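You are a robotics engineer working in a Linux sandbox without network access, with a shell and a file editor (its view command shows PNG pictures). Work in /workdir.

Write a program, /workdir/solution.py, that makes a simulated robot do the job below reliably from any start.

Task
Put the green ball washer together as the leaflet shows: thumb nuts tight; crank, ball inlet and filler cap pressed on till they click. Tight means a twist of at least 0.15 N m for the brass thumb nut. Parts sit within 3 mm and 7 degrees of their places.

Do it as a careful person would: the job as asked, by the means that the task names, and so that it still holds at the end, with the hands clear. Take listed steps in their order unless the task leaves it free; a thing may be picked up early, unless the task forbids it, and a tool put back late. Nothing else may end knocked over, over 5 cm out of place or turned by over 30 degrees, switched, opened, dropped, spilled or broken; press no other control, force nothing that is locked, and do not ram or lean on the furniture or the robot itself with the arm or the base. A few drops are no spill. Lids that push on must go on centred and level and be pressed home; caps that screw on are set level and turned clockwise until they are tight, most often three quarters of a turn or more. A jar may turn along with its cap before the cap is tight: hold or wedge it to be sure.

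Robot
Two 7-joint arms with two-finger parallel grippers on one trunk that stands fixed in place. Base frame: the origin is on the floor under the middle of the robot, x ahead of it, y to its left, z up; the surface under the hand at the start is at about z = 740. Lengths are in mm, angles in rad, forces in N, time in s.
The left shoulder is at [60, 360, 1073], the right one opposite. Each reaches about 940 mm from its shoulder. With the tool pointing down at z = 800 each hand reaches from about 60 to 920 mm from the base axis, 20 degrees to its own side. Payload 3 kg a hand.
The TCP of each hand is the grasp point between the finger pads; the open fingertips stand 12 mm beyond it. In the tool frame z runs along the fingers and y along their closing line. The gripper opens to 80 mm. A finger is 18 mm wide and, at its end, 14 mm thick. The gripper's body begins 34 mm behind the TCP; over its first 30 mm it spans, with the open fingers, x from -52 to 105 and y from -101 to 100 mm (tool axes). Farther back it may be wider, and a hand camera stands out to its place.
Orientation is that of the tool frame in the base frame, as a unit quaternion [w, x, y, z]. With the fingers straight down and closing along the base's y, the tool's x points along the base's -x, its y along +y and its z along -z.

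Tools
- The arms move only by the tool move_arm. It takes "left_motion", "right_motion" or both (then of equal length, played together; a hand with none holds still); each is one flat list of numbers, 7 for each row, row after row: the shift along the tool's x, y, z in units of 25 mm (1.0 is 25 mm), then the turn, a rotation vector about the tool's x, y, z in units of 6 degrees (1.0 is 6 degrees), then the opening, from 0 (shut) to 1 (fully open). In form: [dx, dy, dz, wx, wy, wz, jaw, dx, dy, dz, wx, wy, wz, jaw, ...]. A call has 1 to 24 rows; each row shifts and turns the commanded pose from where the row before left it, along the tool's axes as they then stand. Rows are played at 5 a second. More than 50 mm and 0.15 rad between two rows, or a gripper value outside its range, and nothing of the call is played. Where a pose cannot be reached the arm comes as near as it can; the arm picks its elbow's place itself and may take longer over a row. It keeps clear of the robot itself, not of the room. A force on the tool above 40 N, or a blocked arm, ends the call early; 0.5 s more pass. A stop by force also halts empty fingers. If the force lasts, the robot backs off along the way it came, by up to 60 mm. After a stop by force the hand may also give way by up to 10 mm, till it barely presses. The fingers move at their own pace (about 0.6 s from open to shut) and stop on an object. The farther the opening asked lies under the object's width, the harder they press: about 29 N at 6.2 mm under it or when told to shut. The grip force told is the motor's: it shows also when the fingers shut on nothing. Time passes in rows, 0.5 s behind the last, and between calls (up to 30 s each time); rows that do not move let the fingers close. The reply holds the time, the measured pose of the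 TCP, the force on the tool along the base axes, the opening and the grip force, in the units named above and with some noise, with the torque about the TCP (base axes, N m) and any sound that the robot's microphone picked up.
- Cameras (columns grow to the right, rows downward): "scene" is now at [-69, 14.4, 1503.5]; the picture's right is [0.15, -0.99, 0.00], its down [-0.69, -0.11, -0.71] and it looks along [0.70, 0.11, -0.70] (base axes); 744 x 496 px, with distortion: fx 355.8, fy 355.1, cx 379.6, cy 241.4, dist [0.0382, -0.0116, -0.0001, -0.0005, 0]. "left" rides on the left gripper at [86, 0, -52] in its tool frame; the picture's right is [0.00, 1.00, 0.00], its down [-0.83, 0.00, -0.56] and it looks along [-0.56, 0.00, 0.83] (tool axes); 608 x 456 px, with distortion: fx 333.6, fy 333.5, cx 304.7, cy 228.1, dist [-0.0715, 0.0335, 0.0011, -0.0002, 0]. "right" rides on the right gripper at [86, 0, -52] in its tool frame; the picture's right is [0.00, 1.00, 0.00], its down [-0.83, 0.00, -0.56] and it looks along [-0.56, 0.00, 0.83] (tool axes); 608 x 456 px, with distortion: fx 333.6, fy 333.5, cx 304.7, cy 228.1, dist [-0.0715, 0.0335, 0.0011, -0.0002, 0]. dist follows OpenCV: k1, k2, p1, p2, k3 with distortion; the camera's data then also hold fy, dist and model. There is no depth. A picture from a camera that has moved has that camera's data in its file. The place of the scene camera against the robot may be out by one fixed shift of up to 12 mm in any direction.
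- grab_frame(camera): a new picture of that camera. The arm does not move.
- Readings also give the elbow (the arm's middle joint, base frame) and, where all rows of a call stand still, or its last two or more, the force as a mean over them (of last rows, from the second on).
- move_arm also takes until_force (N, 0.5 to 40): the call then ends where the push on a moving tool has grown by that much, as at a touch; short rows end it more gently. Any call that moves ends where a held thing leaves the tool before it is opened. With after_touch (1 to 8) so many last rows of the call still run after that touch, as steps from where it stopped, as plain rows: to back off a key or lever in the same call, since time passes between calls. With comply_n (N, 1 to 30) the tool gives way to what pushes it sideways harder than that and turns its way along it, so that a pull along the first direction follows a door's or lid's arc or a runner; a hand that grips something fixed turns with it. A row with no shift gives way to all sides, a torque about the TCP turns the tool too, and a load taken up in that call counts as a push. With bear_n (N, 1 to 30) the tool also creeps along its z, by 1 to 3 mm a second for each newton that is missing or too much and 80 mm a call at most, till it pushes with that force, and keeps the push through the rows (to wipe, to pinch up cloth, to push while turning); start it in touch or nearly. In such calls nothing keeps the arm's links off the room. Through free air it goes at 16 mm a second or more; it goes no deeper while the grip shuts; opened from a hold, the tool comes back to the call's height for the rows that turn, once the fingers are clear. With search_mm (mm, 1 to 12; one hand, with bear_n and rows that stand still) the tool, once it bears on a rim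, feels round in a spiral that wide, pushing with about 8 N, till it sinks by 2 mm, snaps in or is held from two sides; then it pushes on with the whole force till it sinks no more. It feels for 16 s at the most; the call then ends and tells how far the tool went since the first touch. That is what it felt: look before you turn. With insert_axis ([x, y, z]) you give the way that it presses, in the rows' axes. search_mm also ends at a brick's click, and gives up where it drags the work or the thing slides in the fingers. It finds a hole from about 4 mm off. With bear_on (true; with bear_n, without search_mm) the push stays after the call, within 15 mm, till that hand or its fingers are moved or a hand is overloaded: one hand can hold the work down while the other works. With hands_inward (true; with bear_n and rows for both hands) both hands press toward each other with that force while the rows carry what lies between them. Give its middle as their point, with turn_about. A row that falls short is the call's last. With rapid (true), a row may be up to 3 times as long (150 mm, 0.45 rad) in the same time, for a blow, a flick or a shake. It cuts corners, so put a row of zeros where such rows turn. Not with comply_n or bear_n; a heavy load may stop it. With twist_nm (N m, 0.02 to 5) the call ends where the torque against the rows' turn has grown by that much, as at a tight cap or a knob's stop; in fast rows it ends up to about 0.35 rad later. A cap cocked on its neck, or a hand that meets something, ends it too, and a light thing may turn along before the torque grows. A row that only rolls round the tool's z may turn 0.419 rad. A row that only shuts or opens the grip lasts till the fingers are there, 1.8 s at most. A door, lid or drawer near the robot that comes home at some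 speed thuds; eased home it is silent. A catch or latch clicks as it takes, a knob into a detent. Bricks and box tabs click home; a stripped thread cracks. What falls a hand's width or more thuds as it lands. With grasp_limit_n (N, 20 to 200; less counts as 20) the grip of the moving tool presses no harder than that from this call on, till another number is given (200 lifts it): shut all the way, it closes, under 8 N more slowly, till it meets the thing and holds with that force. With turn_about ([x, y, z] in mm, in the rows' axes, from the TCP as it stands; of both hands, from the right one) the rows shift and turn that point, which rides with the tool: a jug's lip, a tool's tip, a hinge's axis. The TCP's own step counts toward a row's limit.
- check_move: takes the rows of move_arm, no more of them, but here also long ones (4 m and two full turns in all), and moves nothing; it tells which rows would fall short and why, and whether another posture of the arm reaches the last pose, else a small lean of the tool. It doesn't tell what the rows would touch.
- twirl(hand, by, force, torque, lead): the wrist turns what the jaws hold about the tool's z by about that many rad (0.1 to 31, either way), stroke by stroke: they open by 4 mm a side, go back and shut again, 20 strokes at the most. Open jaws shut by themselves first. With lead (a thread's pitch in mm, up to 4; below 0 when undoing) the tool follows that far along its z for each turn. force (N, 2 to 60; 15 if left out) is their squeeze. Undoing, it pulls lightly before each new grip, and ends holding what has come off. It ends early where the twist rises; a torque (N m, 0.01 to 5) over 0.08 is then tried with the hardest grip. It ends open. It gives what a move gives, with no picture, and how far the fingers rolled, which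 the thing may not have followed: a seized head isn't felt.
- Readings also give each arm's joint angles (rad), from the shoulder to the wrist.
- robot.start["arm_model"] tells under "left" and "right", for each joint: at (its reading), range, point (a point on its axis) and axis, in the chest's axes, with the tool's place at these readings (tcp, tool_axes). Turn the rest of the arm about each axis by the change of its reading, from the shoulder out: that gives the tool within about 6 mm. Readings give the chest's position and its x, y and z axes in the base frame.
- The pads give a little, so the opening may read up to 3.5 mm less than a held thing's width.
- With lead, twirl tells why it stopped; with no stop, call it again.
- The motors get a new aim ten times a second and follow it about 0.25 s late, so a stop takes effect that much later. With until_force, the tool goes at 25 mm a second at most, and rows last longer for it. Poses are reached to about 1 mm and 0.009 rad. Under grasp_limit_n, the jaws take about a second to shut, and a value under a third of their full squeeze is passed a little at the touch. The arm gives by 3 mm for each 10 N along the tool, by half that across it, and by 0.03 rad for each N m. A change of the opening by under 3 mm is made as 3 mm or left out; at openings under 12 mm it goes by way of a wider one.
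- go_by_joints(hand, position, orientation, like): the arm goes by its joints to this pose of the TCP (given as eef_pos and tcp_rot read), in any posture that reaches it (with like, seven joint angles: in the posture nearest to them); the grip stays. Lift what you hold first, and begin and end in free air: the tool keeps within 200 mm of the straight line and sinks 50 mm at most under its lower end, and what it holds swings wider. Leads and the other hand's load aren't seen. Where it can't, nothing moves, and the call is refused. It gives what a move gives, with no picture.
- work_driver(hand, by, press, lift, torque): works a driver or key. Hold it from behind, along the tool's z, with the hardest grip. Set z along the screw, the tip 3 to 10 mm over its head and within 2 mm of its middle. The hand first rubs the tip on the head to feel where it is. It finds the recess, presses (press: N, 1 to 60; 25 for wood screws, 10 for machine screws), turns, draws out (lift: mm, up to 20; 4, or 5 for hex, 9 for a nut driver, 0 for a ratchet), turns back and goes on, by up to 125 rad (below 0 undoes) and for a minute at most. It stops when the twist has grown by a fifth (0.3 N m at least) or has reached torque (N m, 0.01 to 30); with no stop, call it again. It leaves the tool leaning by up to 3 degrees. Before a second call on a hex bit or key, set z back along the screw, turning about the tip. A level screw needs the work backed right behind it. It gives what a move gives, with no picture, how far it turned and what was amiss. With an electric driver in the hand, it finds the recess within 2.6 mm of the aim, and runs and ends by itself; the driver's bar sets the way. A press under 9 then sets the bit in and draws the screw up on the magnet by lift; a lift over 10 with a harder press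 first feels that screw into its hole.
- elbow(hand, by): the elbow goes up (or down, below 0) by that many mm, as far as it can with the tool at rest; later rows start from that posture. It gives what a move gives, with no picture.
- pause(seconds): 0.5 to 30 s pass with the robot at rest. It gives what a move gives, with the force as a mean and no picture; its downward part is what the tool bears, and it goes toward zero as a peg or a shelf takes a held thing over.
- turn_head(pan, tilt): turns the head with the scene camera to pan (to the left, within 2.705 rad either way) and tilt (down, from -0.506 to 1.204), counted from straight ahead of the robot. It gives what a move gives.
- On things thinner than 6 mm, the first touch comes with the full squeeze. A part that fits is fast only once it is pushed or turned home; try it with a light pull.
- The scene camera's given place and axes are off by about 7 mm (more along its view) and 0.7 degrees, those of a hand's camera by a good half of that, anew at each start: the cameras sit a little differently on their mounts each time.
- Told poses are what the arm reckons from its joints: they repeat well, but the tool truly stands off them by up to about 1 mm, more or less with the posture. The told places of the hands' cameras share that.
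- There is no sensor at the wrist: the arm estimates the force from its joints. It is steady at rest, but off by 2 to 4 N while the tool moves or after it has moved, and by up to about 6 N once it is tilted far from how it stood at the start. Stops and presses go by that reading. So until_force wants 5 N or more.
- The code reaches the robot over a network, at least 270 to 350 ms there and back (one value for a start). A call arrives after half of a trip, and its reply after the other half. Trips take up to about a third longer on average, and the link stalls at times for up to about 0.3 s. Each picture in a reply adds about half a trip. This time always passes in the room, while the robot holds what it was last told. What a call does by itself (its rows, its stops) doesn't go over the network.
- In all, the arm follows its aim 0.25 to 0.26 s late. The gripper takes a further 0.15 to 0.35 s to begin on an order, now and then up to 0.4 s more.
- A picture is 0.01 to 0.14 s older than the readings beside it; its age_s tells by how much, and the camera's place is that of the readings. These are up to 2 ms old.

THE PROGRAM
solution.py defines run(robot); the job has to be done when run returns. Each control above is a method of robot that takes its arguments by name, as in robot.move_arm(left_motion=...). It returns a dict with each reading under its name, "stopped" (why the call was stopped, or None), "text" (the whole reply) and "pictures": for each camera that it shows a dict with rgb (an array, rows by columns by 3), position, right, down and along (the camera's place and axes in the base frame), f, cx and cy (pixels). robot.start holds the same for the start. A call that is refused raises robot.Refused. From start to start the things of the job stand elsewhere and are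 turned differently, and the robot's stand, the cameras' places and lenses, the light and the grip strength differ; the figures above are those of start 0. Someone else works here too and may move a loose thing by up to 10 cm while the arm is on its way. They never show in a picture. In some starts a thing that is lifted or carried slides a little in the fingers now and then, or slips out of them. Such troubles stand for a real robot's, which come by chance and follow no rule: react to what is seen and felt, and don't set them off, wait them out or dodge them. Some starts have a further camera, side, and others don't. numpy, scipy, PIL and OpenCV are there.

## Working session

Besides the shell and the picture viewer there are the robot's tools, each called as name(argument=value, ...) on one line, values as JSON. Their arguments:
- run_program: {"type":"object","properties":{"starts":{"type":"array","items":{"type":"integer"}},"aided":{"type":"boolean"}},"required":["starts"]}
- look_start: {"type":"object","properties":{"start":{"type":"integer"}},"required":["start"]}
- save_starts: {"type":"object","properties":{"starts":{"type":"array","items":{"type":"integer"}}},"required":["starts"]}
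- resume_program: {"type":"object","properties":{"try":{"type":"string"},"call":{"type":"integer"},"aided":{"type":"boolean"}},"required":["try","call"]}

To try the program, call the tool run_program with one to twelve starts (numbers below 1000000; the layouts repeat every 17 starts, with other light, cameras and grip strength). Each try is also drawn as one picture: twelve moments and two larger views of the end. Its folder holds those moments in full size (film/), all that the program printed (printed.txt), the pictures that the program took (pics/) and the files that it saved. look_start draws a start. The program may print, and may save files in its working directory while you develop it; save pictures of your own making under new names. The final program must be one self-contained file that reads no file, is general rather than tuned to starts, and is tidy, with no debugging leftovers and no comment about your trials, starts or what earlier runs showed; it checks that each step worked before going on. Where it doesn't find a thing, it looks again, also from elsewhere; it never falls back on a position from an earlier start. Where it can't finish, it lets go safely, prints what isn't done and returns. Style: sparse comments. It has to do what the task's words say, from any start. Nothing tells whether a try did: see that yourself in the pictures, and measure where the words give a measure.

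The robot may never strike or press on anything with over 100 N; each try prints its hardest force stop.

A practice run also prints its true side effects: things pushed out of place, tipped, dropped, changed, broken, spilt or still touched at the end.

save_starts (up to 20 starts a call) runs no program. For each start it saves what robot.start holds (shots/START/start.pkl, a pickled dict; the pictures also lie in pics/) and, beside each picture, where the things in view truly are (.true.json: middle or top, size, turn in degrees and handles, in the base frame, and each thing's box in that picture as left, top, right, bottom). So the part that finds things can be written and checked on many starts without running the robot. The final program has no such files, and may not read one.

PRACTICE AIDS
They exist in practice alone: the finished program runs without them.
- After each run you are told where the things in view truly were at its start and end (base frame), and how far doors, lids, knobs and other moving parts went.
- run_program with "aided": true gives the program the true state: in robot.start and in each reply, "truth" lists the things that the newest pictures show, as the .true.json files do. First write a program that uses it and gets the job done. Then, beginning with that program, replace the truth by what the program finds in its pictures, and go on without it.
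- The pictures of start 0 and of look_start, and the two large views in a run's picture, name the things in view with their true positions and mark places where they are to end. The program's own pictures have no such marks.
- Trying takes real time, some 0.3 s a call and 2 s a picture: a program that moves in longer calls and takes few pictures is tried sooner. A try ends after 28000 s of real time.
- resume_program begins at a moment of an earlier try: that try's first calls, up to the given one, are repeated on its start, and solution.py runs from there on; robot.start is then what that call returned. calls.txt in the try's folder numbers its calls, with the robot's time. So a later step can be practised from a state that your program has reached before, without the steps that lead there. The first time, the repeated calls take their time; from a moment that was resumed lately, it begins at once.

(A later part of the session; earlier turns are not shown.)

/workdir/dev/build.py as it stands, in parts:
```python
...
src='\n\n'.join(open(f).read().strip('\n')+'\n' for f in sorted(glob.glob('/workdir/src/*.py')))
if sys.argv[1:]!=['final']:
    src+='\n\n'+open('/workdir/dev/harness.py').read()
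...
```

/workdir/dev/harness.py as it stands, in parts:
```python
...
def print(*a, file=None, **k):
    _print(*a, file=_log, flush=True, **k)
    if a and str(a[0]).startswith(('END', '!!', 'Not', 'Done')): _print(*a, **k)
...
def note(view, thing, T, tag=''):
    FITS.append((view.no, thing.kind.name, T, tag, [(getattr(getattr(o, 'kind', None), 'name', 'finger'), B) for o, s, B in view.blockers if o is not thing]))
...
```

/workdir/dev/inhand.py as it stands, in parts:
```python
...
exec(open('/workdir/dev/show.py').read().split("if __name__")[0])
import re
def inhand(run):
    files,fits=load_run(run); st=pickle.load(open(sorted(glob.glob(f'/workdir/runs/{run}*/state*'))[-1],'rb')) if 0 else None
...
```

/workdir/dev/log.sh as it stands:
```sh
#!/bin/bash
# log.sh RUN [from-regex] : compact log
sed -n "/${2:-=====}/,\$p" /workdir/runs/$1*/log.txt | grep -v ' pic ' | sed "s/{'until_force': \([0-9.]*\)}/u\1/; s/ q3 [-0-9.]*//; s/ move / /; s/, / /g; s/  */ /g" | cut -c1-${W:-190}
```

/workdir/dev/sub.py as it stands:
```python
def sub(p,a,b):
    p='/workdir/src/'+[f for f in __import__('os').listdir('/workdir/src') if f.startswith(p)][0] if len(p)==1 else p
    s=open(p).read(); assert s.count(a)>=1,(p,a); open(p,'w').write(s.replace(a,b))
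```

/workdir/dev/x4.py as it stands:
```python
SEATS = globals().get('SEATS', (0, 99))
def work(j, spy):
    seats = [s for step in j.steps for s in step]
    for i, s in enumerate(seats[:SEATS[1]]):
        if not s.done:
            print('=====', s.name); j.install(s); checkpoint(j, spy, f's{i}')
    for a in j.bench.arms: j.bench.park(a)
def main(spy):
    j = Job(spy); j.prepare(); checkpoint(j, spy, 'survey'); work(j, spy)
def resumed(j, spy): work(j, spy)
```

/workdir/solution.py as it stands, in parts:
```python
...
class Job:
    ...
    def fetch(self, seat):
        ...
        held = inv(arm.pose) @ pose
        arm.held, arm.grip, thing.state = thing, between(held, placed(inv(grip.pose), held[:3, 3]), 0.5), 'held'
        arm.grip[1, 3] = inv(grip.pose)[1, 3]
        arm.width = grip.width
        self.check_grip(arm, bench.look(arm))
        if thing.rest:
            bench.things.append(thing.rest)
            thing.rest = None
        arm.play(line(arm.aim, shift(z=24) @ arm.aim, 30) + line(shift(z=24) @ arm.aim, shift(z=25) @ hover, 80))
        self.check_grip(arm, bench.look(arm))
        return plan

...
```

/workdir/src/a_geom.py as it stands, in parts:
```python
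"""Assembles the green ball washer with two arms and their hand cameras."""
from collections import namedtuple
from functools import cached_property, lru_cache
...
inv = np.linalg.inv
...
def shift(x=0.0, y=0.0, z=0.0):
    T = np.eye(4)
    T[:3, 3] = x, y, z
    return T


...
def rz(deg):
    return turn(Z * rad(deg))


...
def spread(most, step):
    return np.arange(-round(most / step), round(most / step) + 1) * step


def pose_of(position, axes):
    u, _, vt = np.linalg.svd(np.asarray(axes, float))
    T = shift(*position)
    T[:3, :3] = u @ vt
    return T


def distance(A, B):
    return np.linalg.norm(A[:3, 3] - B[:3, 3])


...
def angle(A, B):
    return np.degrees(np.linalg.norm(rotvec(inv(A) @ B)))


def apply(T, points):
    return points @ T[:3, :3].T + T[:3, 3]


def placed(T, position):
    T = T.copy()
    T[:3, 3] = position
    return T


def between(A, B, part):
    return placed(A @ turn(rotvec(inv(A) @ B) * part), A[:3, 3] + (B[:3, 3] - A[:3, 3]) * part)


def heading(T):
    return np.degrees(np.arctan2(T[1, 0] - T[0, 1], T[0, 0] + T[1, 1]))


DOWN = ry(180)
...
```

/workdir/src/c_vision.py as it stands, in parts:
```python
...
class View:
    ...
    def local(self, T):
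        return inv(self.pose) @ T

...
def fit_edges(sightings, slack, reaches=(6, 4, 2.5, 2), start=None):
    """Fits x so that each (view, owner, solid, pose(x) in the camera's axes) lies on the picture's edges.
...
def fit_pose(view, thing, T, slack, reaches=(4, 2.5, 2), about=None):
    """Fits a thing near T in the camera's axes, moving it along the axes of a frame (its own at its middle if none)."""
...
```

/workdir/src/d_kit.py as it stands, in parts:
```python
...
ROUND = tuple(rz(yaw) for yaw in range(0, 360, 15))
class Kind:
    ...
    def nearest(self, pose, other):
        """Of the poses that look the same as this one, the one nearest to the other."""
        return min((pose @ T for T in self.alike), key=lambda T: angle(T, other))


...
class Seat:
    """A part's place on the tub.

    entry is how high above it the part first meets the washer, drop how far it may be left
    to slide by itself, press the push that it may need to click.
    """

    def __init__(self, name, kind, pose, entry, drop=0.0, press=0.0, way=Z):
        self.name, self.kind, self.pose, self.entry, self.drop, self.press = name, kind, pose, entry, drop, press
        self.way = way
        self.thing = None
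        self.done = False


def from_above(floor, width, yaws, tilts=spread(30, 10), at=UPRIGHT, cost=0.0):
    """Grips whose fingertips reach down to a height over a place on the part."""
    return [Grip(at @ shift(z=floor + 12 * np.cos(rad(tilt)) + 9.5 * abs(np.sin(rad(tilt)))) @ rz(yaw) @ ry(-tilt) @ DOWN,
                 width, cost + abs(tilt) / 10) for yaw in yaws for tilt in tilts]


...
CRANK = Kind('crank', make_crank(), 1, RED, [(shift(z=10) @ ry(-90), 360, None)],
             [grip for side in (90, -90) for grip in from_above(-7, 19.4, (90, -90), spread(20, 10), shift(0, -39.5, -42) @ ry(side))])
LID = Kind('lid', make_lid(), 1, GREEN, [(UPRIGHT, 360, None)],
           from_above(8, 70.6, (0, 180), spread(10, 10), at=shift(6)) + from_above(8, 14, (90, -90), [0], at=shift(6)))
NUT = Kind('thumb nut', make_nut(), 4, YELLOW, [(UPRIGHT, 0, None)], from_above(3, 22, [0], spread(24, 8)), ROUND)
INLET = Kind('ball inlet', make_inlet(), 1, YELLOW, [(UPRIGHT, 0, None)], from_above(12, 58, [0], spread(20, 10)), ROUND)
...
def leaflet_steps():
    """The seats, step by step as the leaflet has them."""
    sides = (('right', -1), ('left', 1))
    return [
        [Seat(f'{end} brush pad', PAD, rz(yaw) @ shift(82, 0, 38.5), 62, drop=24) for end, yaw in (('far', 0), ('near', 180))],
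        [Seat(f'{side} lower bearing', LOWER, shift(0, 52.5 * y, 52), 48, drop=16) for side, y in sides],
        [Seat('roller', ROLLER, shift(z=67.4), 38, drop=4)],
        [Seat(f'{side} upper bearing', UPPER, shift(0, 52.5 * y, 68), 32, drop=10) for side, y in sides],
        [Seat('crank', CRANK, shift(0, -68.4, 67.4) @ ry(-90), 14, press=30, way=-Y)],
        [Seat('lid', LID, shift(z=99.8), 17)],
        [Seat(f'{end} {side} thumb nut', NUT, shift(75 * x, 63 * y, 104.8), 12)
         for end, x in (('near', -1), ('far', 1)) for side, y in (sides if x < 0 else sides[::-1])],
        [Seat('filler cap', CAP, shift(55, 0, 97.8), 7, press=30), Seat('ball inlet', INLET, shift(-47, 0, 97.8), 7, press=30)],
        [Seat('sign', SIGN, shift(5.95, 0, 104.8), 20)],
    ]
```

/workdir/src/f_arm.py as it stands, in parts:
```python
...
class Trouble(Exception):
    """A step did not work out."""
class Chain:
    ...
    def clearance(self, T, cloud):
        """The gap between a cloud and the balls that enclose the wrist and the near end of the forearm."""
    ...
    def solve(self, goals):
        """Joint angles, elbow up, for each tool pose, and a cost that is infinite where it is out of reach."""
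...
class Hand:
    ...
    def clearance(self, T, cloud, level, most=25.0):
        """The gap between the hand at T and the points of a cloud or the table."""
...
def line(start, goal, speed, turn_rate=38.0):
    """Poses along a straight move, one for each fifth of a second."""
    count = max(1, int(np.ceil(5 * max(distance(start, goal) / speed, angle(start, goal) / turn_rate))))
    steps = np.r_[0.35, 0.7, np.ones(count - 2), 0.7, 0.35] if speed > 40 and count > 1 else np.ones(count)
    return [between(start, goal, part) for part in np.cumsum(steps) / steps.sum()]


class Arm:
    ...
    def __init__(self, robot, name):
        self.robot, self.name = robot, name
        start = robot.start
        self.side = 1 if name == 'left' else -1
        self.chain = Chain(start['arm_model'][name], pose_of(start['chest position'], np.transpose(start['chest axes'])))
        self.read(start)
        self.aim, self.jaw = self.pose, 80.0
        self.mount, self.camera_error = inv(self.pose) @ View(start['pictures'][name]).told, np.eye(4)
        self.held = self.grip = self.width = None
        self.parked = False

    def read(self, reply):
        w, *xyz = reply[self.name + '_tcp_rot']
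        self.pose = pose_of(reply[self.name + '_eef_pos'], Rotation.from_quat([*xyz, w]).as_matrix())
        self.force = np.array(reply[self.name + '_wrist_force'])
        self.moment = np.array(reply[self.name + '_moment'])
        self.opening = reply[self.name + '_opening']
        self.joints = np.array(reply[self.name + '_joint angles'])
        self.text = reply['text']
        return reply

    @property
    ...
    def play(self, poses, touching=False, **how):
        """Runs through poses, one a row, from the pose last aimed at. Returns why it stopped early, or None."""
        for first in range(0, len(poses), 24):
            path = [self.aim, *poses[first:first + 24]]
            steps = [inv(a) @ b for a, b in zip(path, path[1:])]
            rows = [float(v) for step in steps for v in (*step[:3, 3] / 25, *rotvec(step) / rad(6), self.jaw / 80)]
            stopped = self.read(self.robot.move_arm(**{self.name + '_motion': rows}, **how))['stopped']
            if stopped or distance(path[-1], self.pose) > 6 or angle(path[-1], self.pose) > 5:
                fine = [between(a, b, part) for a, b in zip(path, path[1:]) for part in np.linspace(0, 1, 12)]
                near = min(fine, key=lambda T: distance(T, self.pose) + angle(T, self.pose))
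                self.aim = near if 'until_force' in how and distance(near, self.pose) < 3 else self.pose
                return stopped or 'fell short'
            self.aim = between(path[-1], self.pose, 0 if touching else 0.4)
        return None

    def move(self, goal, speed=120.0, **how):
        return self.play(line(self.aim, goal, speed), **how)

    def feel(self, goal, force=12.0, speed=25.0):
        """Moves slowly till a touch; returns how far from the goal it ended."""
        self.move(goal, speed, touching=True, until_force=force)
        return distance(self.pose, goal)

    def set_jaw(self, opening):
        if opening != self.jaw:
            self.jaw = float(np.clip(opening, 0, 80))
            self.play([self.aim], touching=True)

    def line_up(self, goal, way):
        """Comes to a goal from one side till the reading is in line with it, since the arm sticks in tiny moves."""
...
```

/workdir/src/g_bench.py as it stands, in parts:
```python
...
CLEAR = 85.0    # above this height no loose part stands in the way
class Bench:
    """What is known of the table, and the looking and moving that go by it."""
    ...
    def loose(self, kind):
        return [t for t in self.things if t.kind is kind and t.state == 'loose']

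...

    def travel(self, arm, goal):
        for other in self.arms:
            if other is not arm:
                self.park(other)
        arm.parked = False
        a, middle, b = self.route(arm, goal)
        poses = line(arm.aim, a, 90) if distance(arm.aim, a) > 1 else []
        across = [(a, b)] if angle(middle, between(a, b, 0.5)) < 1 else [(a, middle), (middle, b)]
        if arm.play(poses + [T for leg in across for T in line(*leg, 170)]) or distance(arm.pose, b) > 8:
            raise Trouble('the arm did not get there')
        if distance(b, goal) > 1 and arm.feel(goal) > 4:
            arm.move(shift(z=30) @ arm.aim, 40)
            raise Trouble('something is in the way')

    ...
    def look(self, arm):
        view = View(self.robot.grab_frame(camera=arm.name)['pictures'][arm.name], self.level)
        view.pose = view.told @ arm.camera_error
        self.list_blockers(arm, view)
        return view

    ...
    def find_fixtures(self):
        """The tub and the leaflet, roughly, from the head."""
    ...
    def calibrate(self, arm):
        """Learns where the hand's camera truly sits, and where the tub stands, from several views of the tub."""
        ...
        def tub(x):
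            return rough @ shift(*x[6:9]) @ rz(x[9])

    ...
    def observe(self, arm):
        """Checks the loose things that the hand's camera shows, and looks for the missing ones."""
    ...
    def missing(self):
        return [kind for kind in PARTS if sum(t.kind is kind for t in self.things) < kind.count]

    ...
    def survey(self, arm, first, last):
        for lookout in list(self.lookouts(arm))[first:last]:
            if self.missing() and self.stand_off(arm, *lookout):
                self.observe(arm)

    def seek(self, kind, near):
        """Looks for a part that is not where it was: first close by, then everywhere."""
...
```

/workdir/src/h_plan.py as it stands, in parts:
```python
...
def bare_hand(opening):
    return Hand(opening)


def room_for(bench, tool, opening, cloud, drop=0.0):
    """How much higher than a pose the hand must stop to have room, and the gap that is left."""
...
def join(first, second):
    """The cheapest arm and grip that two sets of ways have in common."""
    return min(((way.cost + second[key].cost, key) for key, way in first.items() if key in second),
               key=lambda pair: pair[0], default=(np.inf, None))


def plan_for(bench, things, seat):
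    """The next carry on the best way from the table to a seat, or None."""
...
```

```bash
cd /workdir; cp -r src src_bak1; cat > src/i_job.py <<'EOF'
# ---------------------------------------------------------------- handling parts

class Job:
    def __init__(self, robot):
        self.bench = Bench(robot)
        self.steps = leaflet_steps()

    def prepare(self):
        bench = self.bench
        bench.find_fixtures()
        for arm in bench.arms[::-1]:
            bench.calibrate(arm)
            bench.survey(arm, 0, 2)
        for arm in bench.arms:
            bench.survey(arm, 2, None)

    # ------------------------------------------------------------ taking and leaving

    def fetch(self, seat):
        """Looks closely at the part that suits a seat best and picks it up."""
        bench = self.bench
        if seat.kind in bench.missing():
            bench.seek(seat.kind, next((p for kind, p in bench.mistakes[::-1] if kind is seat.kind), bench.tub.middle))
        if not bench.loose(seat.kind):
            raise Trouble(f'no {seat.kind.name} was found')
        plan = plan_for(bench, bench.loose(seat.kind), seat)
        if plan is None:
            raise Trouble(f'no way to bring the {seat.kind.name} to its seat')
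        arm, grip, kind = plan.arm, plan.grip, seat.kind
        tool = plan.start @ grip.pose
        hover = shift(z=max(45, bench.level + CLEAR + 16 - tool[2, 3])) @ tool
        arm.jaw = min(80, grip.width + 12)
        bench.travel(arm, hover)
        seen = [t for t in bench.observe(arm) if t.kind is kind and distance(t.pose, plan.start) < 10]
        pose = seen and kind.nearest(seen[0].pose, plan.start)
        if not seen or angle(pose, plan.start) > 12:
            raise Trouble(f'the {kind.name} is not where it was')
        thing, tool = seen[0], pose @ grip.pose
        if room_for(bench, tool, arm.jaw, bench.cloud(thing))[1] < 1.5:
            raise Trouble(f'no room to take the {kind.name}')
        arm.move(placed(tool, (*tool[:2, 3], arm.aim[2, 3])), 30)
        if arm.feel(tool, 10) > 3:
            arm.move(hover, 40)
            raise Trouble(f'the hand met something at the {kind.name}')
        arm.set_jaw(0)
        if not -5 < arm.opening - grip.width < 3:
            arm.set_jaw(grip.width + 12)
            arm.move(hover, 40)
            raise Trouble(f'the fingers missed the {kind.name}')
        held = inv(arm.pose) @ pose
        arm.held, arm.grip, thing.state = thing, between(held, placed(inv(grip.pose), held[:3, 3]), 0.5), 'held'
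        arm.grip[1, 3] = inv(grip.pose)[1, 3]
        arm.width = grip.width
        self.check_grip(arm, bench.look(arm))
        if thing.rest:
            bench.things.append(thing.rest)
            thing.rest = None
        arm.play(line(arm.aim, shift(z=24) @ arm.aim, 30) + line(shift(z=24) @ arm.aim, shift(z=25) @ hover, 80))
        self.check_grip(arm, bench.look(arm))
        return plan

    def check_grip(self, arm, view):
        """Measures how the held part sits in the fingers, going by its known height in them."""
        thing, tool = arm.held, inv(arm.mount)
        up = inv(view.pose)[:3, 2]
        about = pose_of(apply(tool @ arm.grip, thing.kind.solid.middle), np.c_[np.cross(tool[:3, 1], up), tool[:3, 1], up])
        T, share = fit_pose(view, thing, tool @ arm.grip, (1.5, 0.3, 0.03, 0.3, 0.5, 0.3), (7, 5, 3, 2, 2), about)
        arm.grip = arm.mount @ T
        view.blockers[-1] = (thing, thing.kind.solid, T)
        return share

    def let_go(self, arm, state, rise):
        thing = arm.held
        thing.pose, thing.state = arm.pose @ arm.grip, state
        arm.held = None
        arm.set_jaw(arm.width + 6)
        arm.rise(rise)

    def set_down(self, arm, pose):
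        bench, thing = self.bench, arm.held
        bench.travel(arm, shift(z=CLEAR - 4) @ pose @ inv(arm.grip))
        bench.observe(arm)
        self.check_grip(arm, bench.look(arm))
        tool = pose @ inv(arm.grip)
        arm.feel(shift(z=3) @ tool, 10)
        arm.feel(shift(z=-1) @ tool, 6, 5)
        self.let_go(arm, 'loose', CLEAR)
        thing.pose, thing.range = pose, np.inf

    # ------------------------------------------------------------ fitting

    def seat_pose(self, view, seat):
        """Brings the washer's pose up to date from a view, truest round a seat, and returns the seat's."""
        bench = self.bench
        about = bench.tub.pose @ shift(*seat.pose[:3, 3])
        bodies = [t for t in bench.things if t is bench.tub or t.kind is LID and t.state == 'seated']

        def moved(x):
            return about @ shift(*x[:2]) @ rz(x[2]) @ inv(about)

        x, shares = fit_edges([(view, t, t.kind.solid, lambda x, t=t: view.local(moved(x) @ t.pose)) for t in bodies],
                              (2, 2, 0.5), (8, 5, 3, 2, 2))
        print('     washer', x, np.round(shares, 2))  #dbg
        if max(shares) > 0.35:
            for thing in bench.things:
                if thing is bench.tub or thing.state == 'seated':
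                    thing.pose = moved(x) @ thing.pose
                    note(view, thing, view.local(thing.pose)) if thing in bodies else None  #dbg
        return bench.tub.pose @ seat.pose

    def enter(self, arm, seat, pose):
        """Brings the held part into its seat as far as it goes lightly; returns its pose there and how far it is from home."""
        bench = self.bench
        way = bench.tub.pose[:3, :3] @ seat.way

        def out(length):
            return shift(*way * length) @ pose @ inv(arm.grip)

        def left():
            return (arm.pose - out(0))[:3, 3] @ way

        bench.travel(arm, out(seat.entry + 10))
        for attempt in range(3):
            for _ in range(3):
                view = bench.look(arm)
                self.check_grip(arm, view)
                pose = seat.kind.nearest(self.seat_pose(view, seat), pose)
                if distance(out(seat.entry + 10), arm.pose) < 2.5 and angle(out(0), arm.pose) < 1.5:
                    break
                arm.move(out(seat.entry + 10), 25)
            arm.line_up(out(seat.entry + 3), way)
            rise = room_for(bench, out(0), arm.width + 6, bench.cloud(), seat.drop)[0]
            arm.feel(shift(*way * (rise - seat.entry - 3)) @ arm.aim, 8)
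            print('   rise', rise, 'left', round(left(), 1))  #dbg
            if left() > max(rise + 2.5, seat.short):
                arm.search(-way, 3 + attempt)
                arm.feel(shift(*way * min(0, rise - left())) @ arm.aim, 8)
                print('   SEARCHED', (arm.pose - out(0))[:3, 3])  #dbg
            if left() < max(rise + 2.5, seat.short):
                return pose, left()
            arm.move(out(seat.entry + 10), 25)
        raise Trouble(f'the {seat.name} does not go in')

    def insert(self, arm, seat, pose):
        bench, thing = self.bench, arm.held
        arm.clicked = False
        pose, left = self.enter(arm, seat, pose)
        if seat.kind is NUT:
            self.screw(arm, pose, left)
        elif seat.press and not arm.clicked:
            arm.feel(shift(*-22 * bench.tub.pose[:3, :3] @ seat.way) @ arm.aim, seat.press, 10)
            print('   pressed', (arm.pose @ arm.grip - pose)[:3, 3], arm.clicked)  #dbg
        self.let_go(arm, 'seated', seat.entry + 25 - left)
        thing.pose, seat.thing = pose, thing
        view = bench.look(arm)
        fit_pose(view, thing, view.local(seat.kind.nearest(self.seat_pose(view, seat), pose)), (1, 1, 3, 2, 2, 2), (6, 4, 3, 2))
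        if seat.press and not arm.clicked:
            self.press_home(arm, seat)
        seat.done = True

    def press_home(self, arm, seat):
        """Presses a part with the fingertips till it clicks."""
        bench = self.bench
        way = bench.tub.pose[:3, :3] @ seat.way
        if seat.kind is CRANK:
            tool, arm.jaw = bench.tub.pose @ shift(0, -98.3, 72) @ rz(90) @ DOWN, 0
        else:
            top = seat.kind.solid.corners[:, 2].max()
            tool = placed(rz(heading(arm.aim @ DOWN)) @ DOWN, apply(bench.tub.pose @ seat.pose, (top + 12) * Z))
            arm.jaw = 41 if seat.kind is INLET else 0
        bench.travel(arm, shift(*15 * way) @ tool)
        helper = seat.kind is CRANK and self.brace(arm)
        for force in (28, 36):
            if not arm.clicked:
                arm.feel(shift(*-25 * way) @ tool, force, 10)
                print('   pushed', (arm.pose - tool)[:3, 3], arm.clicked)  #dbg
                arm.move(shift(*15 * way) @ tool, 25)
        if helper:
            helper.move(shift(*-8 * way) @ helper.aim, 25)
            helper.rise(60)

    def brace(self, arm):
        """Sets the other hand's fingers against the tub's left side, so that it can't slide away from the crank."""
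        bench = self.bench
        helper, tool = bench.arms[0], bench.tub.pose @ shift(0, 69.5, 90) @ rz(-90) @ DOWN
        helper.jaw = 0
        bench.travel(helper, tool @ shift(x=8), alone=False)
        helper.feel(tool, 5, 10)
        return helper

    def screw(self, arm, pose, high):
        """Turns the held nut down its stud, stroke by stroke, till it is tight."""
        bench, axis, home = self.bench, shift(*pose[:3, 3]), arm.pose

        def tool(turned, down):
            return shift(z=-min(down, high)) @ axis @ rz(turned) @ inv(axis) @ home

        def stroke(start, stop, lead, step=20):
            turns = np.linspace(start, stop, 1 + int(np.ceil(abs(stop - start) / step)))[1:]
            return [tool(turned, down + lead * (start - turned) / 360) for turned in turns]

        first, last = swing_of(bench, arm, lambda turned: tool(turned, high))
        print('   swing', first, last)  #dbg
        thing, arm.held = arm.held, None
        thing.pose, thing.state = pose, 'seated'
        now, down, due = 0, 0.0, False
        while down < high + 4:
            if now - last < 40 or now < first and down > 0:
                arm.jaw = 30
                arm.play([arm.aim] + stroke(now, first, 0), touching=True, rapid=True)
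                now = first
            arm.jaw = 0
            if due:
                openings = []
                for goal in [arm.aim] + stroke(now, max(last, now - 100), 1, 8):
                    arm.play([goal], touching=True)
                    openings.append(arm.opening)
                    print('      M', arm.moment[2])  #dbg
                    # Round a nut that stays put, the fingers are pried apart by its corners.
                    if arm.opening > min(openings) + 0.5:
                        arm.held = thing
                        return
            else:
                due = bool(arm.play([arm.aim] + stroke(now, last, 1), touching=True, rapid=True, twist_nm=0.2))
            reached = min(np.arange(last, now + 1), key=lambda turned: angle(tool(turned, down), arm.aim))
            now, down = reached, down + (now - reached) / 360
            due = (due and now > last + 1 and 'openings' not in locals()) or down > high - 0.3
            print('   now', now, 'down', round(down, 2), 'of', round(high, 2), due)  #dbg
        raise Trouble('a thumb nut does not get tight')

    def recover(self):
        """Clears up after a step that went wrong."""
        bench = self.bench
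        for arm in bench.arms:
            if arm.held and arm.lost_grip():
                bench.things.remove(arm.held)
                bench.mistakes.append((arm.held.kind, apply(arm.pose @ arm.grip, arm.held.kind.solid.middle)))
                arm.held = None
                arm.rise(30)
            elif arm.held:
                raise Trouble('stuck with a part')

    def install(self, seat):
        for _ in range(8):
            try:
                plan = self.fetch(seat)
                if plan.direct:
                    return self.insert(plan.arm, seat, plan.stop)
                self.set_down(plan.arm, plan.stop)
            except Trouble as trouble:
                print('TROUBLE', trouble)
                self.recover()
        raise Trouble(f'the {seat.name} could not be fitted')
EOF
python3 - <<'EOF'
exec(open('/workdir/dev/sub.py').read())
sub('f',"""        self.held = self.grip = self.width = None
        self.parked = False
""","""        self.held = self.grip = self.width = None
        self.parked = self.clicked = False
""")
sub('f',"""        self.aim, self.jaw = self.pose, 80.0
""","""        self.aim, self.jaw = self.pose, 80.0
""")
sub('f',"""        self.text = reply['text']
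        return reply
""","""        if re.search('heard:.*(snap|click)', reply['text']):
            self.clicked = True
        return reply

    def lost_grip(self):
        return self.opening < 0.7 * self.width - 1
""")
sub('f',"""            stopped = self.read(self.robot.move_arm(**{self.name + '_motion': rows}, **how))['stopped']
            if stopped or distance(path[-1], self.pose) > 6 or angle(path[-1], self.pose) > 5:
                fine = [between(a, b, part) for a, b in zip(path, path[1:]) for part in np.linspace(0, 1, 12)]
                near = min(fine, key=lambda T: distance(T, self.pose) + angle(T, self.pose))
                self.aim = near if 'until_force' in how and distance(near, self.pose) < 3 else self.pose
                return stopped or 'fell short'
            self.aim = between(path[-1], self.pose, 0 if touching else 0.4)
        return None
""","""            stopped = self.read(self.robot.move_arm(**{self.name + '_motion': rows}, **how))['stopped']
            if stopped:
                fine = [between(a, b, part) for a, b in zip(path, path[1:]) for part in np.linspace(0, 1, 12)]
                near = min(fine, key=lambda T: distance(T, self.pose) + angle(T, self.pose))
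                self.aim = near if 'until_force' in how and distance(near, self.pose) < 3 else self.pose
            elif not touching and (distance(path[-1], self.pose) > 6 or angle(path[-1], self.pose) > 5):
                self.aim, stopped = self.pose, 'fell short'
            else:
                self.aim = between(path[-1], self.pose, 0 if touching else 0.4)
            if self.held and ('left the tool' in str(stopped) or self.lost_grip()):
                self.opening = 0.0
                raise Trouble(f'the {self.held.kind.name} slipped out of the fingers')
            if stopped:
                return stopped
        return None
""")
sub('f',"""    def set_jaw(self, opening):""","""    def search(self, way, width):
        \"\"\"Feels round on a rim for the hole.\"\"\"
        self.play([self.aim] * 3, True, bear_n=8, search_mm=width, insert_axis=[float(v) for v in way @ self.aim[:3, :3]])
        self.aim = self.pose

    def rise(self, height):
        clear = shift(z=min(height, 20)) @ self.aim
        self.play(line(self.aim, clear, 30) + line(clear, shift(z=height) @ self.aim, 80))

    def set_jaw(self, opening):""")
sub('i',"""        arm.play(line(arm.aim, shift(z=24) @ arm.aim, 30) + line(shift(z=24) @ arm.aim, shift(z=25) @ hover, 80))
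""","""        arm.rise(hover[2, 3] + 25 - arm.aim[2, 3])
""")
sub('a',"from collections import namedtuple","import re\nfrom collections import namedtuple")
sub('g',"""    def travel(self, arm, goal):
        for other in self.arms:
            if other is not arm:""","""    def travel(self, arm, goal, alone=True):
        for other in self.arms:
            if alone and other is not arm:""")
sub('d',"""    to slide by itself, press the push that it may need to click.
    \"\"\"

    def __init__(self, name, kind, pose, entry, drop=0.0, press=0.0, way=Z):
        self.name, self.kind, self.pose, self.entry, self.drop, self.press = name, kind, pose, entry, drop, press
        self.way = way
""","""    to slide by itself, short how far from home it may stop till it is pressed or screwed on,
    press the push that it may be given in the fingers to click.
    \"\"\"

    def __init__(self, name, kind, pose, entry, drop=0.0, short=0.0, press=0.0, way=Z):
        self.name, self.kind, self.pose, self.way = name, kind, pose, way
        self.entry, self.drop, self.short, self.press = entry, drop, short, press
""")
sub('d',"14, press=30, way=-Y)","14, short=6, press=12, way=-Y)")
sub('d',"shift(75 * x, 63 * y, 104.8), 12)","shift(75 * x, 63 * y, 104.8), 12, short=8.5)")
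sub('d',"7, press=30), Seat('ball inlet', INLET, shift(-47, 0, 97.8), 7, press=30)]","7, short=4, press=25),\n         Seat('ball inlet', INLET, shift(-47, 0, 97.8), 7, short=4, press=25)]")
sub('d',"from_above(3, 22, [0], spread(24, 8)), ROUND)","from_above(3, 22, [0], [0]) + from_above(3, 22, [0], (-24, -16, -8, 8, 16, 24), cost=16), ROUND)")
s=open('/workdir/src/h_plan.py').read()
s+='''

def swing_of(bench, arm, tool):
    """How far, either way from now, the hand can go round a nut, given the tool's pose for each angle."""
    turns = spread(240, 10)
    poses = [tool(turned) for turned in turns]
    q, cost = arm.chain.solve(poses)
    cloud, ends = bench.cloud(), []
    for step in (1, -1):
        k = len(turns) // 2
        while (0 <= k + step < len(turns) and np.isfinite(cost[k + step]) and np.abs(q[k + step] - q[k]).max() < 0.4
               and bare_hand(30).clearance(poses[k + step], cloud, bench.level) > 1.5 and arm.chain.clearance(poses[k + step], cloud) > 12):
            k += step
        ends.append(turns[k])
    extra = max(0, ends[0] - ends[1] - 240) / 2
    return max(0, ends[0] - extra), min(0, ends[1] + extra)
'''
open('/workdir/src/h_plan.py','w').write(s)
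s=open('/workdir/dev/build.py').read()
s=s.replace("if sys.argv[1:]!=['final']:","if sys.argv[1:]==['final']: src='\\n'.join(l for l in src.split('\\n') if not l.endswith('#dbg'))\nelse:")
open('/workdir/dev/build.py','w').write(s)
EOF
cat dev/build.py; grep -n "arm.text\|\.text" src/*.py
```

```text
"""build.py [final] | [extra.py ...] [state.pkl]"""
import sys,glob,base64
src='\n\n'.join(open(f).read().strip('\n')+'\n' for f in sorted(glob.glob('/workdir/src/*.py')))
if sys.argv[1:]==['final']: src='\n'.join(l for l in src.split('\n') if not l.endswith('#dbg'))
else:
    src+='\n\n'+open('/workdir/dev/harness.py').read()
    for a in sys.argv[1:]:
        src+='\n\n'+(f"STATE = {base64.b64encode(open(a,'rb').read())!r}\n" if a.endswith('.pkl') else open(a).read())
open('/workdir/solution.py','w').write(src); compile(src,'solution.py','exec'); print(len(src.split('\n')),'lines')
```

```bash
cd /workdir; python3 - <<'EOF'
s=open('/workdir/src/i_job.py').read()
a=s.index("    def screw(self"); b=s.index("    def recover(self")
s=s[:a]+'''    def screw(self, arm, pose, high):
        """Turns the held nut down its stud, stroke by stroke, till it is tight."""
        axis, home = shift(*pose[:3, 3]), arm.pose

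        def tool(turned, down):
            return shift(z=-min(down, high)) @ axis @ rz(turned) @ inv(axis) @ home

        def stroke(stop, step, lead):
            turns = np.linspace(now, stop, 1 + int(np.ceil(abs(stop - now) / step)))
            return [arm.aim] + [tool(turned, down + lead * (now - turned) / 360) for turned in turns[1:]]

        first, last = swing_of(self.bench, arm, lambda turned: tool(turned, high))
        print('   swing', first, last)  #dbg
        now, down, due = 0, 0.0, False
        while down < high + 4 and first - last >= 50:
            if now - last < min(90, first - last):
                arm.jaw = 30
                arm.play(stroke(first, 20, 0), touching=True, rapid=True)
                now = first
            arm.jaw = 0
            if not due:
                due = arm.play(stroke(last, 20, 1), touching=True, rapid=True, twist_nm=0.2)
            elif self.slips_round(arm, stroke(max(last, now - 96), 8, 1)):
                return
            else:
                due = False
            reached = min(range(int(last), int(now) + 1), key=lambda turned: angle(tool(turned, 0), arm.aim))
            now, down = reached, down + (now - reached) / 360
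            due = due or down > high + 0.3
            print('   now', now, 'down', round(down, 2), 'of', round(high, 2), bool(due))  #dbg
        raise Trouble('a thumb nut does not get tight')

    def slips_round(self, arm, poses):
        """Turns on in small steps till the nut holds out against the full grip: then its corners pry the fingers apart."""
        least = np.inf
        for pose in poses:
            arm.play([pose], touching=True)
            least = min(least, arm.opening)
            print('      M', arm.moment[2])  #dbg
            if arm.opening > least + 0.5:
                return True
        return False

'''+s[b:]
open('/workdir/src/i_job.py','w').write(s)
exec(open('/workdir/dev/sub.py').read())
sub('f',"""            if self.held and ('left the tool' in str(stopped) or self.lost_grip()):""","""            if self.held and ('left the tool' in str(stopped) or self.lost_grip()):""")
EOF
python3 dev/build.py dev/x4.py runs/018_start0/state_0220_s8.pkl
```

```text
1809 lines
```

resume_program(try="018_start0", call=220)

```text
start 0: the program ran to its end; ended at 1411 s after 484 calls; force stops 0; side effects: none; picture: runs/022_start0/film.png
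truly, at the start (base frame, mm): blue brush pad middle [805.0, 197.0, 770.0], turned -88.0 degrees; white lower bearing middle [603.0, -77.0, 748.0], turned -86.0 degrees; black upper bearing middle [662.0, -227.0, 756.0], turned -66.0 degrees; blue brush pad middle [902.0, 277.0, 770.0], turned -55.0 degrees; white lower bearing middle [785.0, -58.0, 748.0], turned -89.0 degrees; black upper bearing middle [825.0, -309.0, 756.0], turned -58.0 degrees; cream brush roller middle [805.0, -166.0, 772.0], turned 13.0 degrees; green washer lid middle [643.0, 258.0, 752.0], turned -91.0 degrees; white flag sign middle [799.0, 402.0, 780.0], turned -87.0 degrees; red-handled crank middle [642.0, -143.0, 750.0], turned -14.0 degrees; brass thumb nut middle [541.0, -214.0, 746.0], turned -89.0 degrees; brass thumb nut middle [586.0, -249.0, 746.0], turned -84.0 degrees; brass thumb nut middle [563.0, -158.0, 746.0], turned -107.0 degrees; brass thumb nut middle [601.0, -208.0, 746.0], turned -95.0 degrees; yellow ball inlet middle [589.0, 419.0, 755.0], turned -69.0 degrees; blue filler cap middle [688.0, 404.0, 750.0], turned -56.0 degrees
truly, at the end (base frame, mm): blue brush pad middle [642.0, 53.0, 809.0], turned 91.0 degrees; cream brush roller middle [718.0, 46.0, 807.0], turned -179.0 degrees; green washer lid middle [717.0, 54.0, 852.0], turned -89.0 degrees; white flag sign middle [724.0, 54.0, 880.0], turned -89.0 degrees; red-handled crank middle [719.0, -39.0, 786.0], turned 5.0 degrees; brass thumb nut middle [643.0, -9.0, 851.0], turned -98.0 degrees; brass thumb nut middle [793.0, -8.0, 851.0], turned -81.0 degrees; brass thumb nut middle [642.0, 117.0, 851.0], turned -107.0 degrees; brass thumb nut middle [792.0, 118.0, 851.0], turned -47.0 degrees;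 yellow ball inlet middle [670.0, 54.0, 854.0], turned -98.0 degrees
END calls 704 robot time 1410 real 1593 cpu 16
```

```bash
cd /workdir; W=200 dev/log.sh 022 "=====" | grep -v "^ M\|observe\| spot" | awk 'NR<=75'
```

```text
===== near right thumb nut
PLAN near right thumb nut 1.5s cost 2.1 right w22 from [541.0 -215.0 740.1 | 0.0 0.0 15.0] to [644.0 -13.6 844.9 | 0.0 0.0 30.0] direct True tool [541.0 -215.0 755.1 | 0.0 -0.0 15.0] -> [644.0 -13.6 8
 #221 486s l n23 [429.0 470.2 1019.5] F[-0.8 -1.6 1.2] o77.0 g0.0 
 #222 489s r n12 [540.2 -214.2 840.4] F[-1.0 -1.1 1.1] o33.9 g0.0 
 #224 491s r n1 [540.2 -214.6 840.7] F[-0.2 -1.8 0.9] o33.9 g0.1 
 #225 495s r n18 [540.0 -214.7 754.2] F[-0.3 0.1 1.8] o33.9 g0.0 u10 
 #226 497s r n1 [539.9 -214.8 754.1] F[-0.1 0.3 1.7] o20.4 g29.0 
 fit thumb nut [-0.5 -0.0 0.0 | -0.0 -0.1 -0.0] share 0.82 like 0.87
 #228 500s r n12 [539.8 -214.8 835.8] F[-0.3 -1.8 -1.6] o0.0 g22.3 stopped in row 10 (right hand): the held thing left the tool; the commanded pose is now the measured one
TROUBLE the thumb nut slipped out of the fingers
 #229 502s r n5 [540.0 -215.0 865.5] F[-0.2 -1.6 -0.8] o0.0 g22.3 
 #230 504s r n5 [505.0 -212.9 917.1] F[1.3 -0.9 -0.4] o0.0 g22.8 
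PLAN near right thumb nut 1.5s cost 2.1 right w22 from [539.2 -214.5 740.1 | 0.0 0.0 15.0] to [644.0 -13.6 844.9 | 0.0 0.0 30.0] direct True tool [539.2 -214.5 755.1 | 0.0 -0.0 15.0] -> [644.0 -13.6 8
 #232 508s r n5 [538.7 -214.3 841.1] F[-0.3 -0.8 0.9] o33.9 g0.2 
 #234 510s r n1 [539.4 -215.5 841.1] F[0.5 -0.7 1.1] o33.9 g0.2 
 #235 515s r n18 [539.4 -215.4 754.7] F[-1.1 -0.8 -0.2] o33.9 g0.0 u10 
 #236 516s r n1 [539.3 -215.4 754.8] F[-1.2 -0.7 -0.2] o19.9 g29.0 
 fit thumb nut [0.3 -0.1 0.0 | -0.0 -0.2 -0.0] share 0.81 like 0.89
 #238 520s r n12 [539.5 -215.5 865.6] F[-2.0 -1.0 -2.1] o19.9 g28.9 
 fit thumb nut [0.0 -0.0 0.0 | 0.0 -0.2 -0.0] share 0.86 like 0.86
 #240 524s r n13 [642.7 -13.6 899.4] F[0.4 -1.2 -2.2] o19.9 g29.1 
 #241 526s r n4 [643.8 -13.7 881.9] F[-1.7 -0.8 0.2] o19.9 g29.1 u12.0 
 fit thumb nut [0.0 0.1 0.0 | -0.0 -0.2 -0.0] share 0.86 like 0.93
 washer [ 0.56 -0.11 0.06] [0.78 0.6 ]
 #243 528s r n2 [644.6 -14.6 875.3] F[-1.4 0.3 0.3] o19.9 g28.7 
 #244 530s r n3 [644.3 -13.6 875.3] F[-1.8 -0.4 -0.3] o19.9 g28.7 
 #245 531s r n3 [644.2 -13.7 875.3] F[-1.4 -0.3 0.4] o19.9 g28.9 
 #246 533s r n3 [644.2 -13.7 865.3] F[-1.0 -1.0 -0.1] o19.9 g28.5 u8 stopped in row 3 (right hand): TOUCH
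 rise 0.0 left 5.7
 swing 165.0 -75.0
 #247 536s r n10 [646.0 -13.7 865.6] F[-0.3 -2.1 -0.5] o29.7 g0.0 {'rapid': True} 
 #248 540s r n13 [644.2 -12.8 864.8] F[-4.8 -2.9 2.3] M[0.17 0.09 0.1] o21.0 g29.0 {'rapid': True 'twist_nm': 0.2} 
 now -75 down 0.67 of 5.7 False
 #249 544s r n13 [645.0 -13.5 863.7] F[-0.9 0.0 1.1] o30.0 g0.0 {'rapid': True} 
 #250 550s r n13 [644.5 -13.1 863.0] F[-3.9 -2.3 -0.1] M[0.06 0.0 0.04] o19.9 g29.1 {'rapid': True 'twist_nm': 0.2} 
 now -75 down 1.33 of 5.7 False
 #251 554s r n13 [645.6 -12.9 863.0] F[-0.9 -0.6 0.4] o29.7 g0.0 {'rapid': True} 
 #252 560s r n13 [644.4 -13.0 862.2] F[-3.7 -3.7 0.0] M[0.24 -0.21 -0.06] o21.0 g28.7 {'rapid': True 'twist_nm': 0.2} 
 now -75 down 2.0 of 5.7 False
 #253 563s r n13 [645.7 -12.1 861.9] F[-1.4 -0.1 0.1] o30.0 g0.1 {'rapid': True} 
 #254 567s r n13 [644.2 -12.9 860.9] F[-4.0 -3.2 0.6] M[0.16 0.02 0.02] o21.0 g29.1 {'rapid': True 'twist_nm': 0.2} 
 now -75 down 2.67 of 5.7 False
 #255 571s r n13 [645.9 -11.8 859.8] F[-0.3 -0.5 1.3] o30.0 g0.1 {'rapid': True} 
 #256 574s r n13 [646.2 -14.0 859.8] F[0.3 -1.2 -0.9] M[0.1 -0.06 0.12] o19.9 g29.3 {'rapid': True 'twist_nm': 0.2} stopped in row 4 (right hand): the torque grew by the amount asked; the commanded po
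 now 127 down 2.77 of 5.7 True
 #257 575s r n1 [646.2 -14.0 859.8] F[0.4 -0.6 -0.9] o19.9 g28.9 
 #258 576s r n1 [646.1 -14.2 859.8] F[4.9 1.7 -6.0] o19.9 g28.9 
 #259 577s r n1 [645.9 -14.4 859.8] F[5.6 -1.4 -6.3] o19.9 g29.1 
 #260 578s r n1 [645.8 -14.5 859.7] F[5.2 -0.1 -5.6] o19.9 g28.6 
 #261 579s r n1 [645.6 -14.8 860.0] F[2.6 0.5 -6.1] o19.9 g29.5 
 #262 580s r n1 [645.5 -14.9 860.0] F[3.5 -0.3 -5.6] o19.9 g28.6 
 #263 582s r n1 [645.3 -15.0 860.0] F[-0.1 -4.7 -6.0] o19.9 g29.3 
 #264 583s r n1 [645.1 -15.1 860.0] F[0.3 -2.7 -8.0] o19.9 g28.8 
 #265 584s r n1 [644.9 -15.1 860.0] F[0.5 -3.0 -8.0] o19.9 g29.1 
 #266 585s r n1 [644.7 -15.1 859.9] F[0.1 -3.7 -8.2] o19.9 g28.7 
 #267 586s r n1 [644.5 -15.0 860.0] F[-0.3 -2.8 -6.9] o19.9 g29.5 
 #268 587s r n1 [644.5 -14.9 859.9] F[-3.2 -5.9 -7.5] o19.9 g29.5 
 #269 588s r n1 [644.3 -14.8 859.9] F[-2.1 -5.1 -6.8] o19.9 g29.4 
 now 31 down 3.04 of 5.7 False
 #270 590s r n7 [643.4 -14.1 859.7] F[-0.9 -3.5 0.3] M[0.26 0.04 0.07] o19.9 g29.4 {'rapid': True 'twist_nm': 0.2} stopped in row 4 (right hand): the torque grew by the amount asked; the commanded pos
 now -6 down 3.14 of 5.7 True
 #271 593s r n10 [644.9 -14.0 862.0] F[-0.7 -0.6 -0.2] o29.7 g0.0 {'rapid': True} 
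 #272 594s r n1 [644.7 -13.6 862.0] F[-1.1 0.3 0.2] o20.4 g28.4 
 #273 596s r n1 [644.7 -13.6 862.0] F[-0.3 -0.1 -0.5] o20.2 g29.0 
 #274 597s r n1 [644.8 -13.5 861.9] F[1.0 -0.8 -1.6] o20.2 g28.7 
 #275 598s r n1 [644.8 -13.5 861.9] F[-1.8 -0.3 0.4] o20.2 g28.7 
 #276 599s r n1 [644.8 -13.5 861.9] F[0.3 0.2 0.0] o20.2 g29.7 
 #277 600s r n1 [644.8 -13.5 861.9] F[0.0 -0.8 -0.8] o20.2 g29.1 
 #278 601s r n1 [644.8 -13.5 861.9] F[-1.3 -0.3 0.1] o20.2 g28.8 
 #279 602s r n1 [644.9 -13.5 861.9] F[-1.2 -2.1 0.5] o20.2 g29.1 
 #280 604s r n1 [645.0 -13.6 861.9] F[0.8 -0.8 0.2] o20.2 g28.6 
 #281 605s r n1 [644.9 -13.6 861.9] F[-1.0 -1.3 -0.3] o19.9 g28.9 
 #282 606s r n1 [644.9 -13.6 861.8] F[-2.0 -1.3 -0.3] o19.9 g29.3 
 #283 607s r n1 [644.9 -13.6 861.8] F[-1.6 -1.6 -0.1] o19.9 g28.8 
 #284 608s r n1 [644.9 -13.6 861.8] F[-1.9 -1.3 -0.1] o19.9 g29.0 
```

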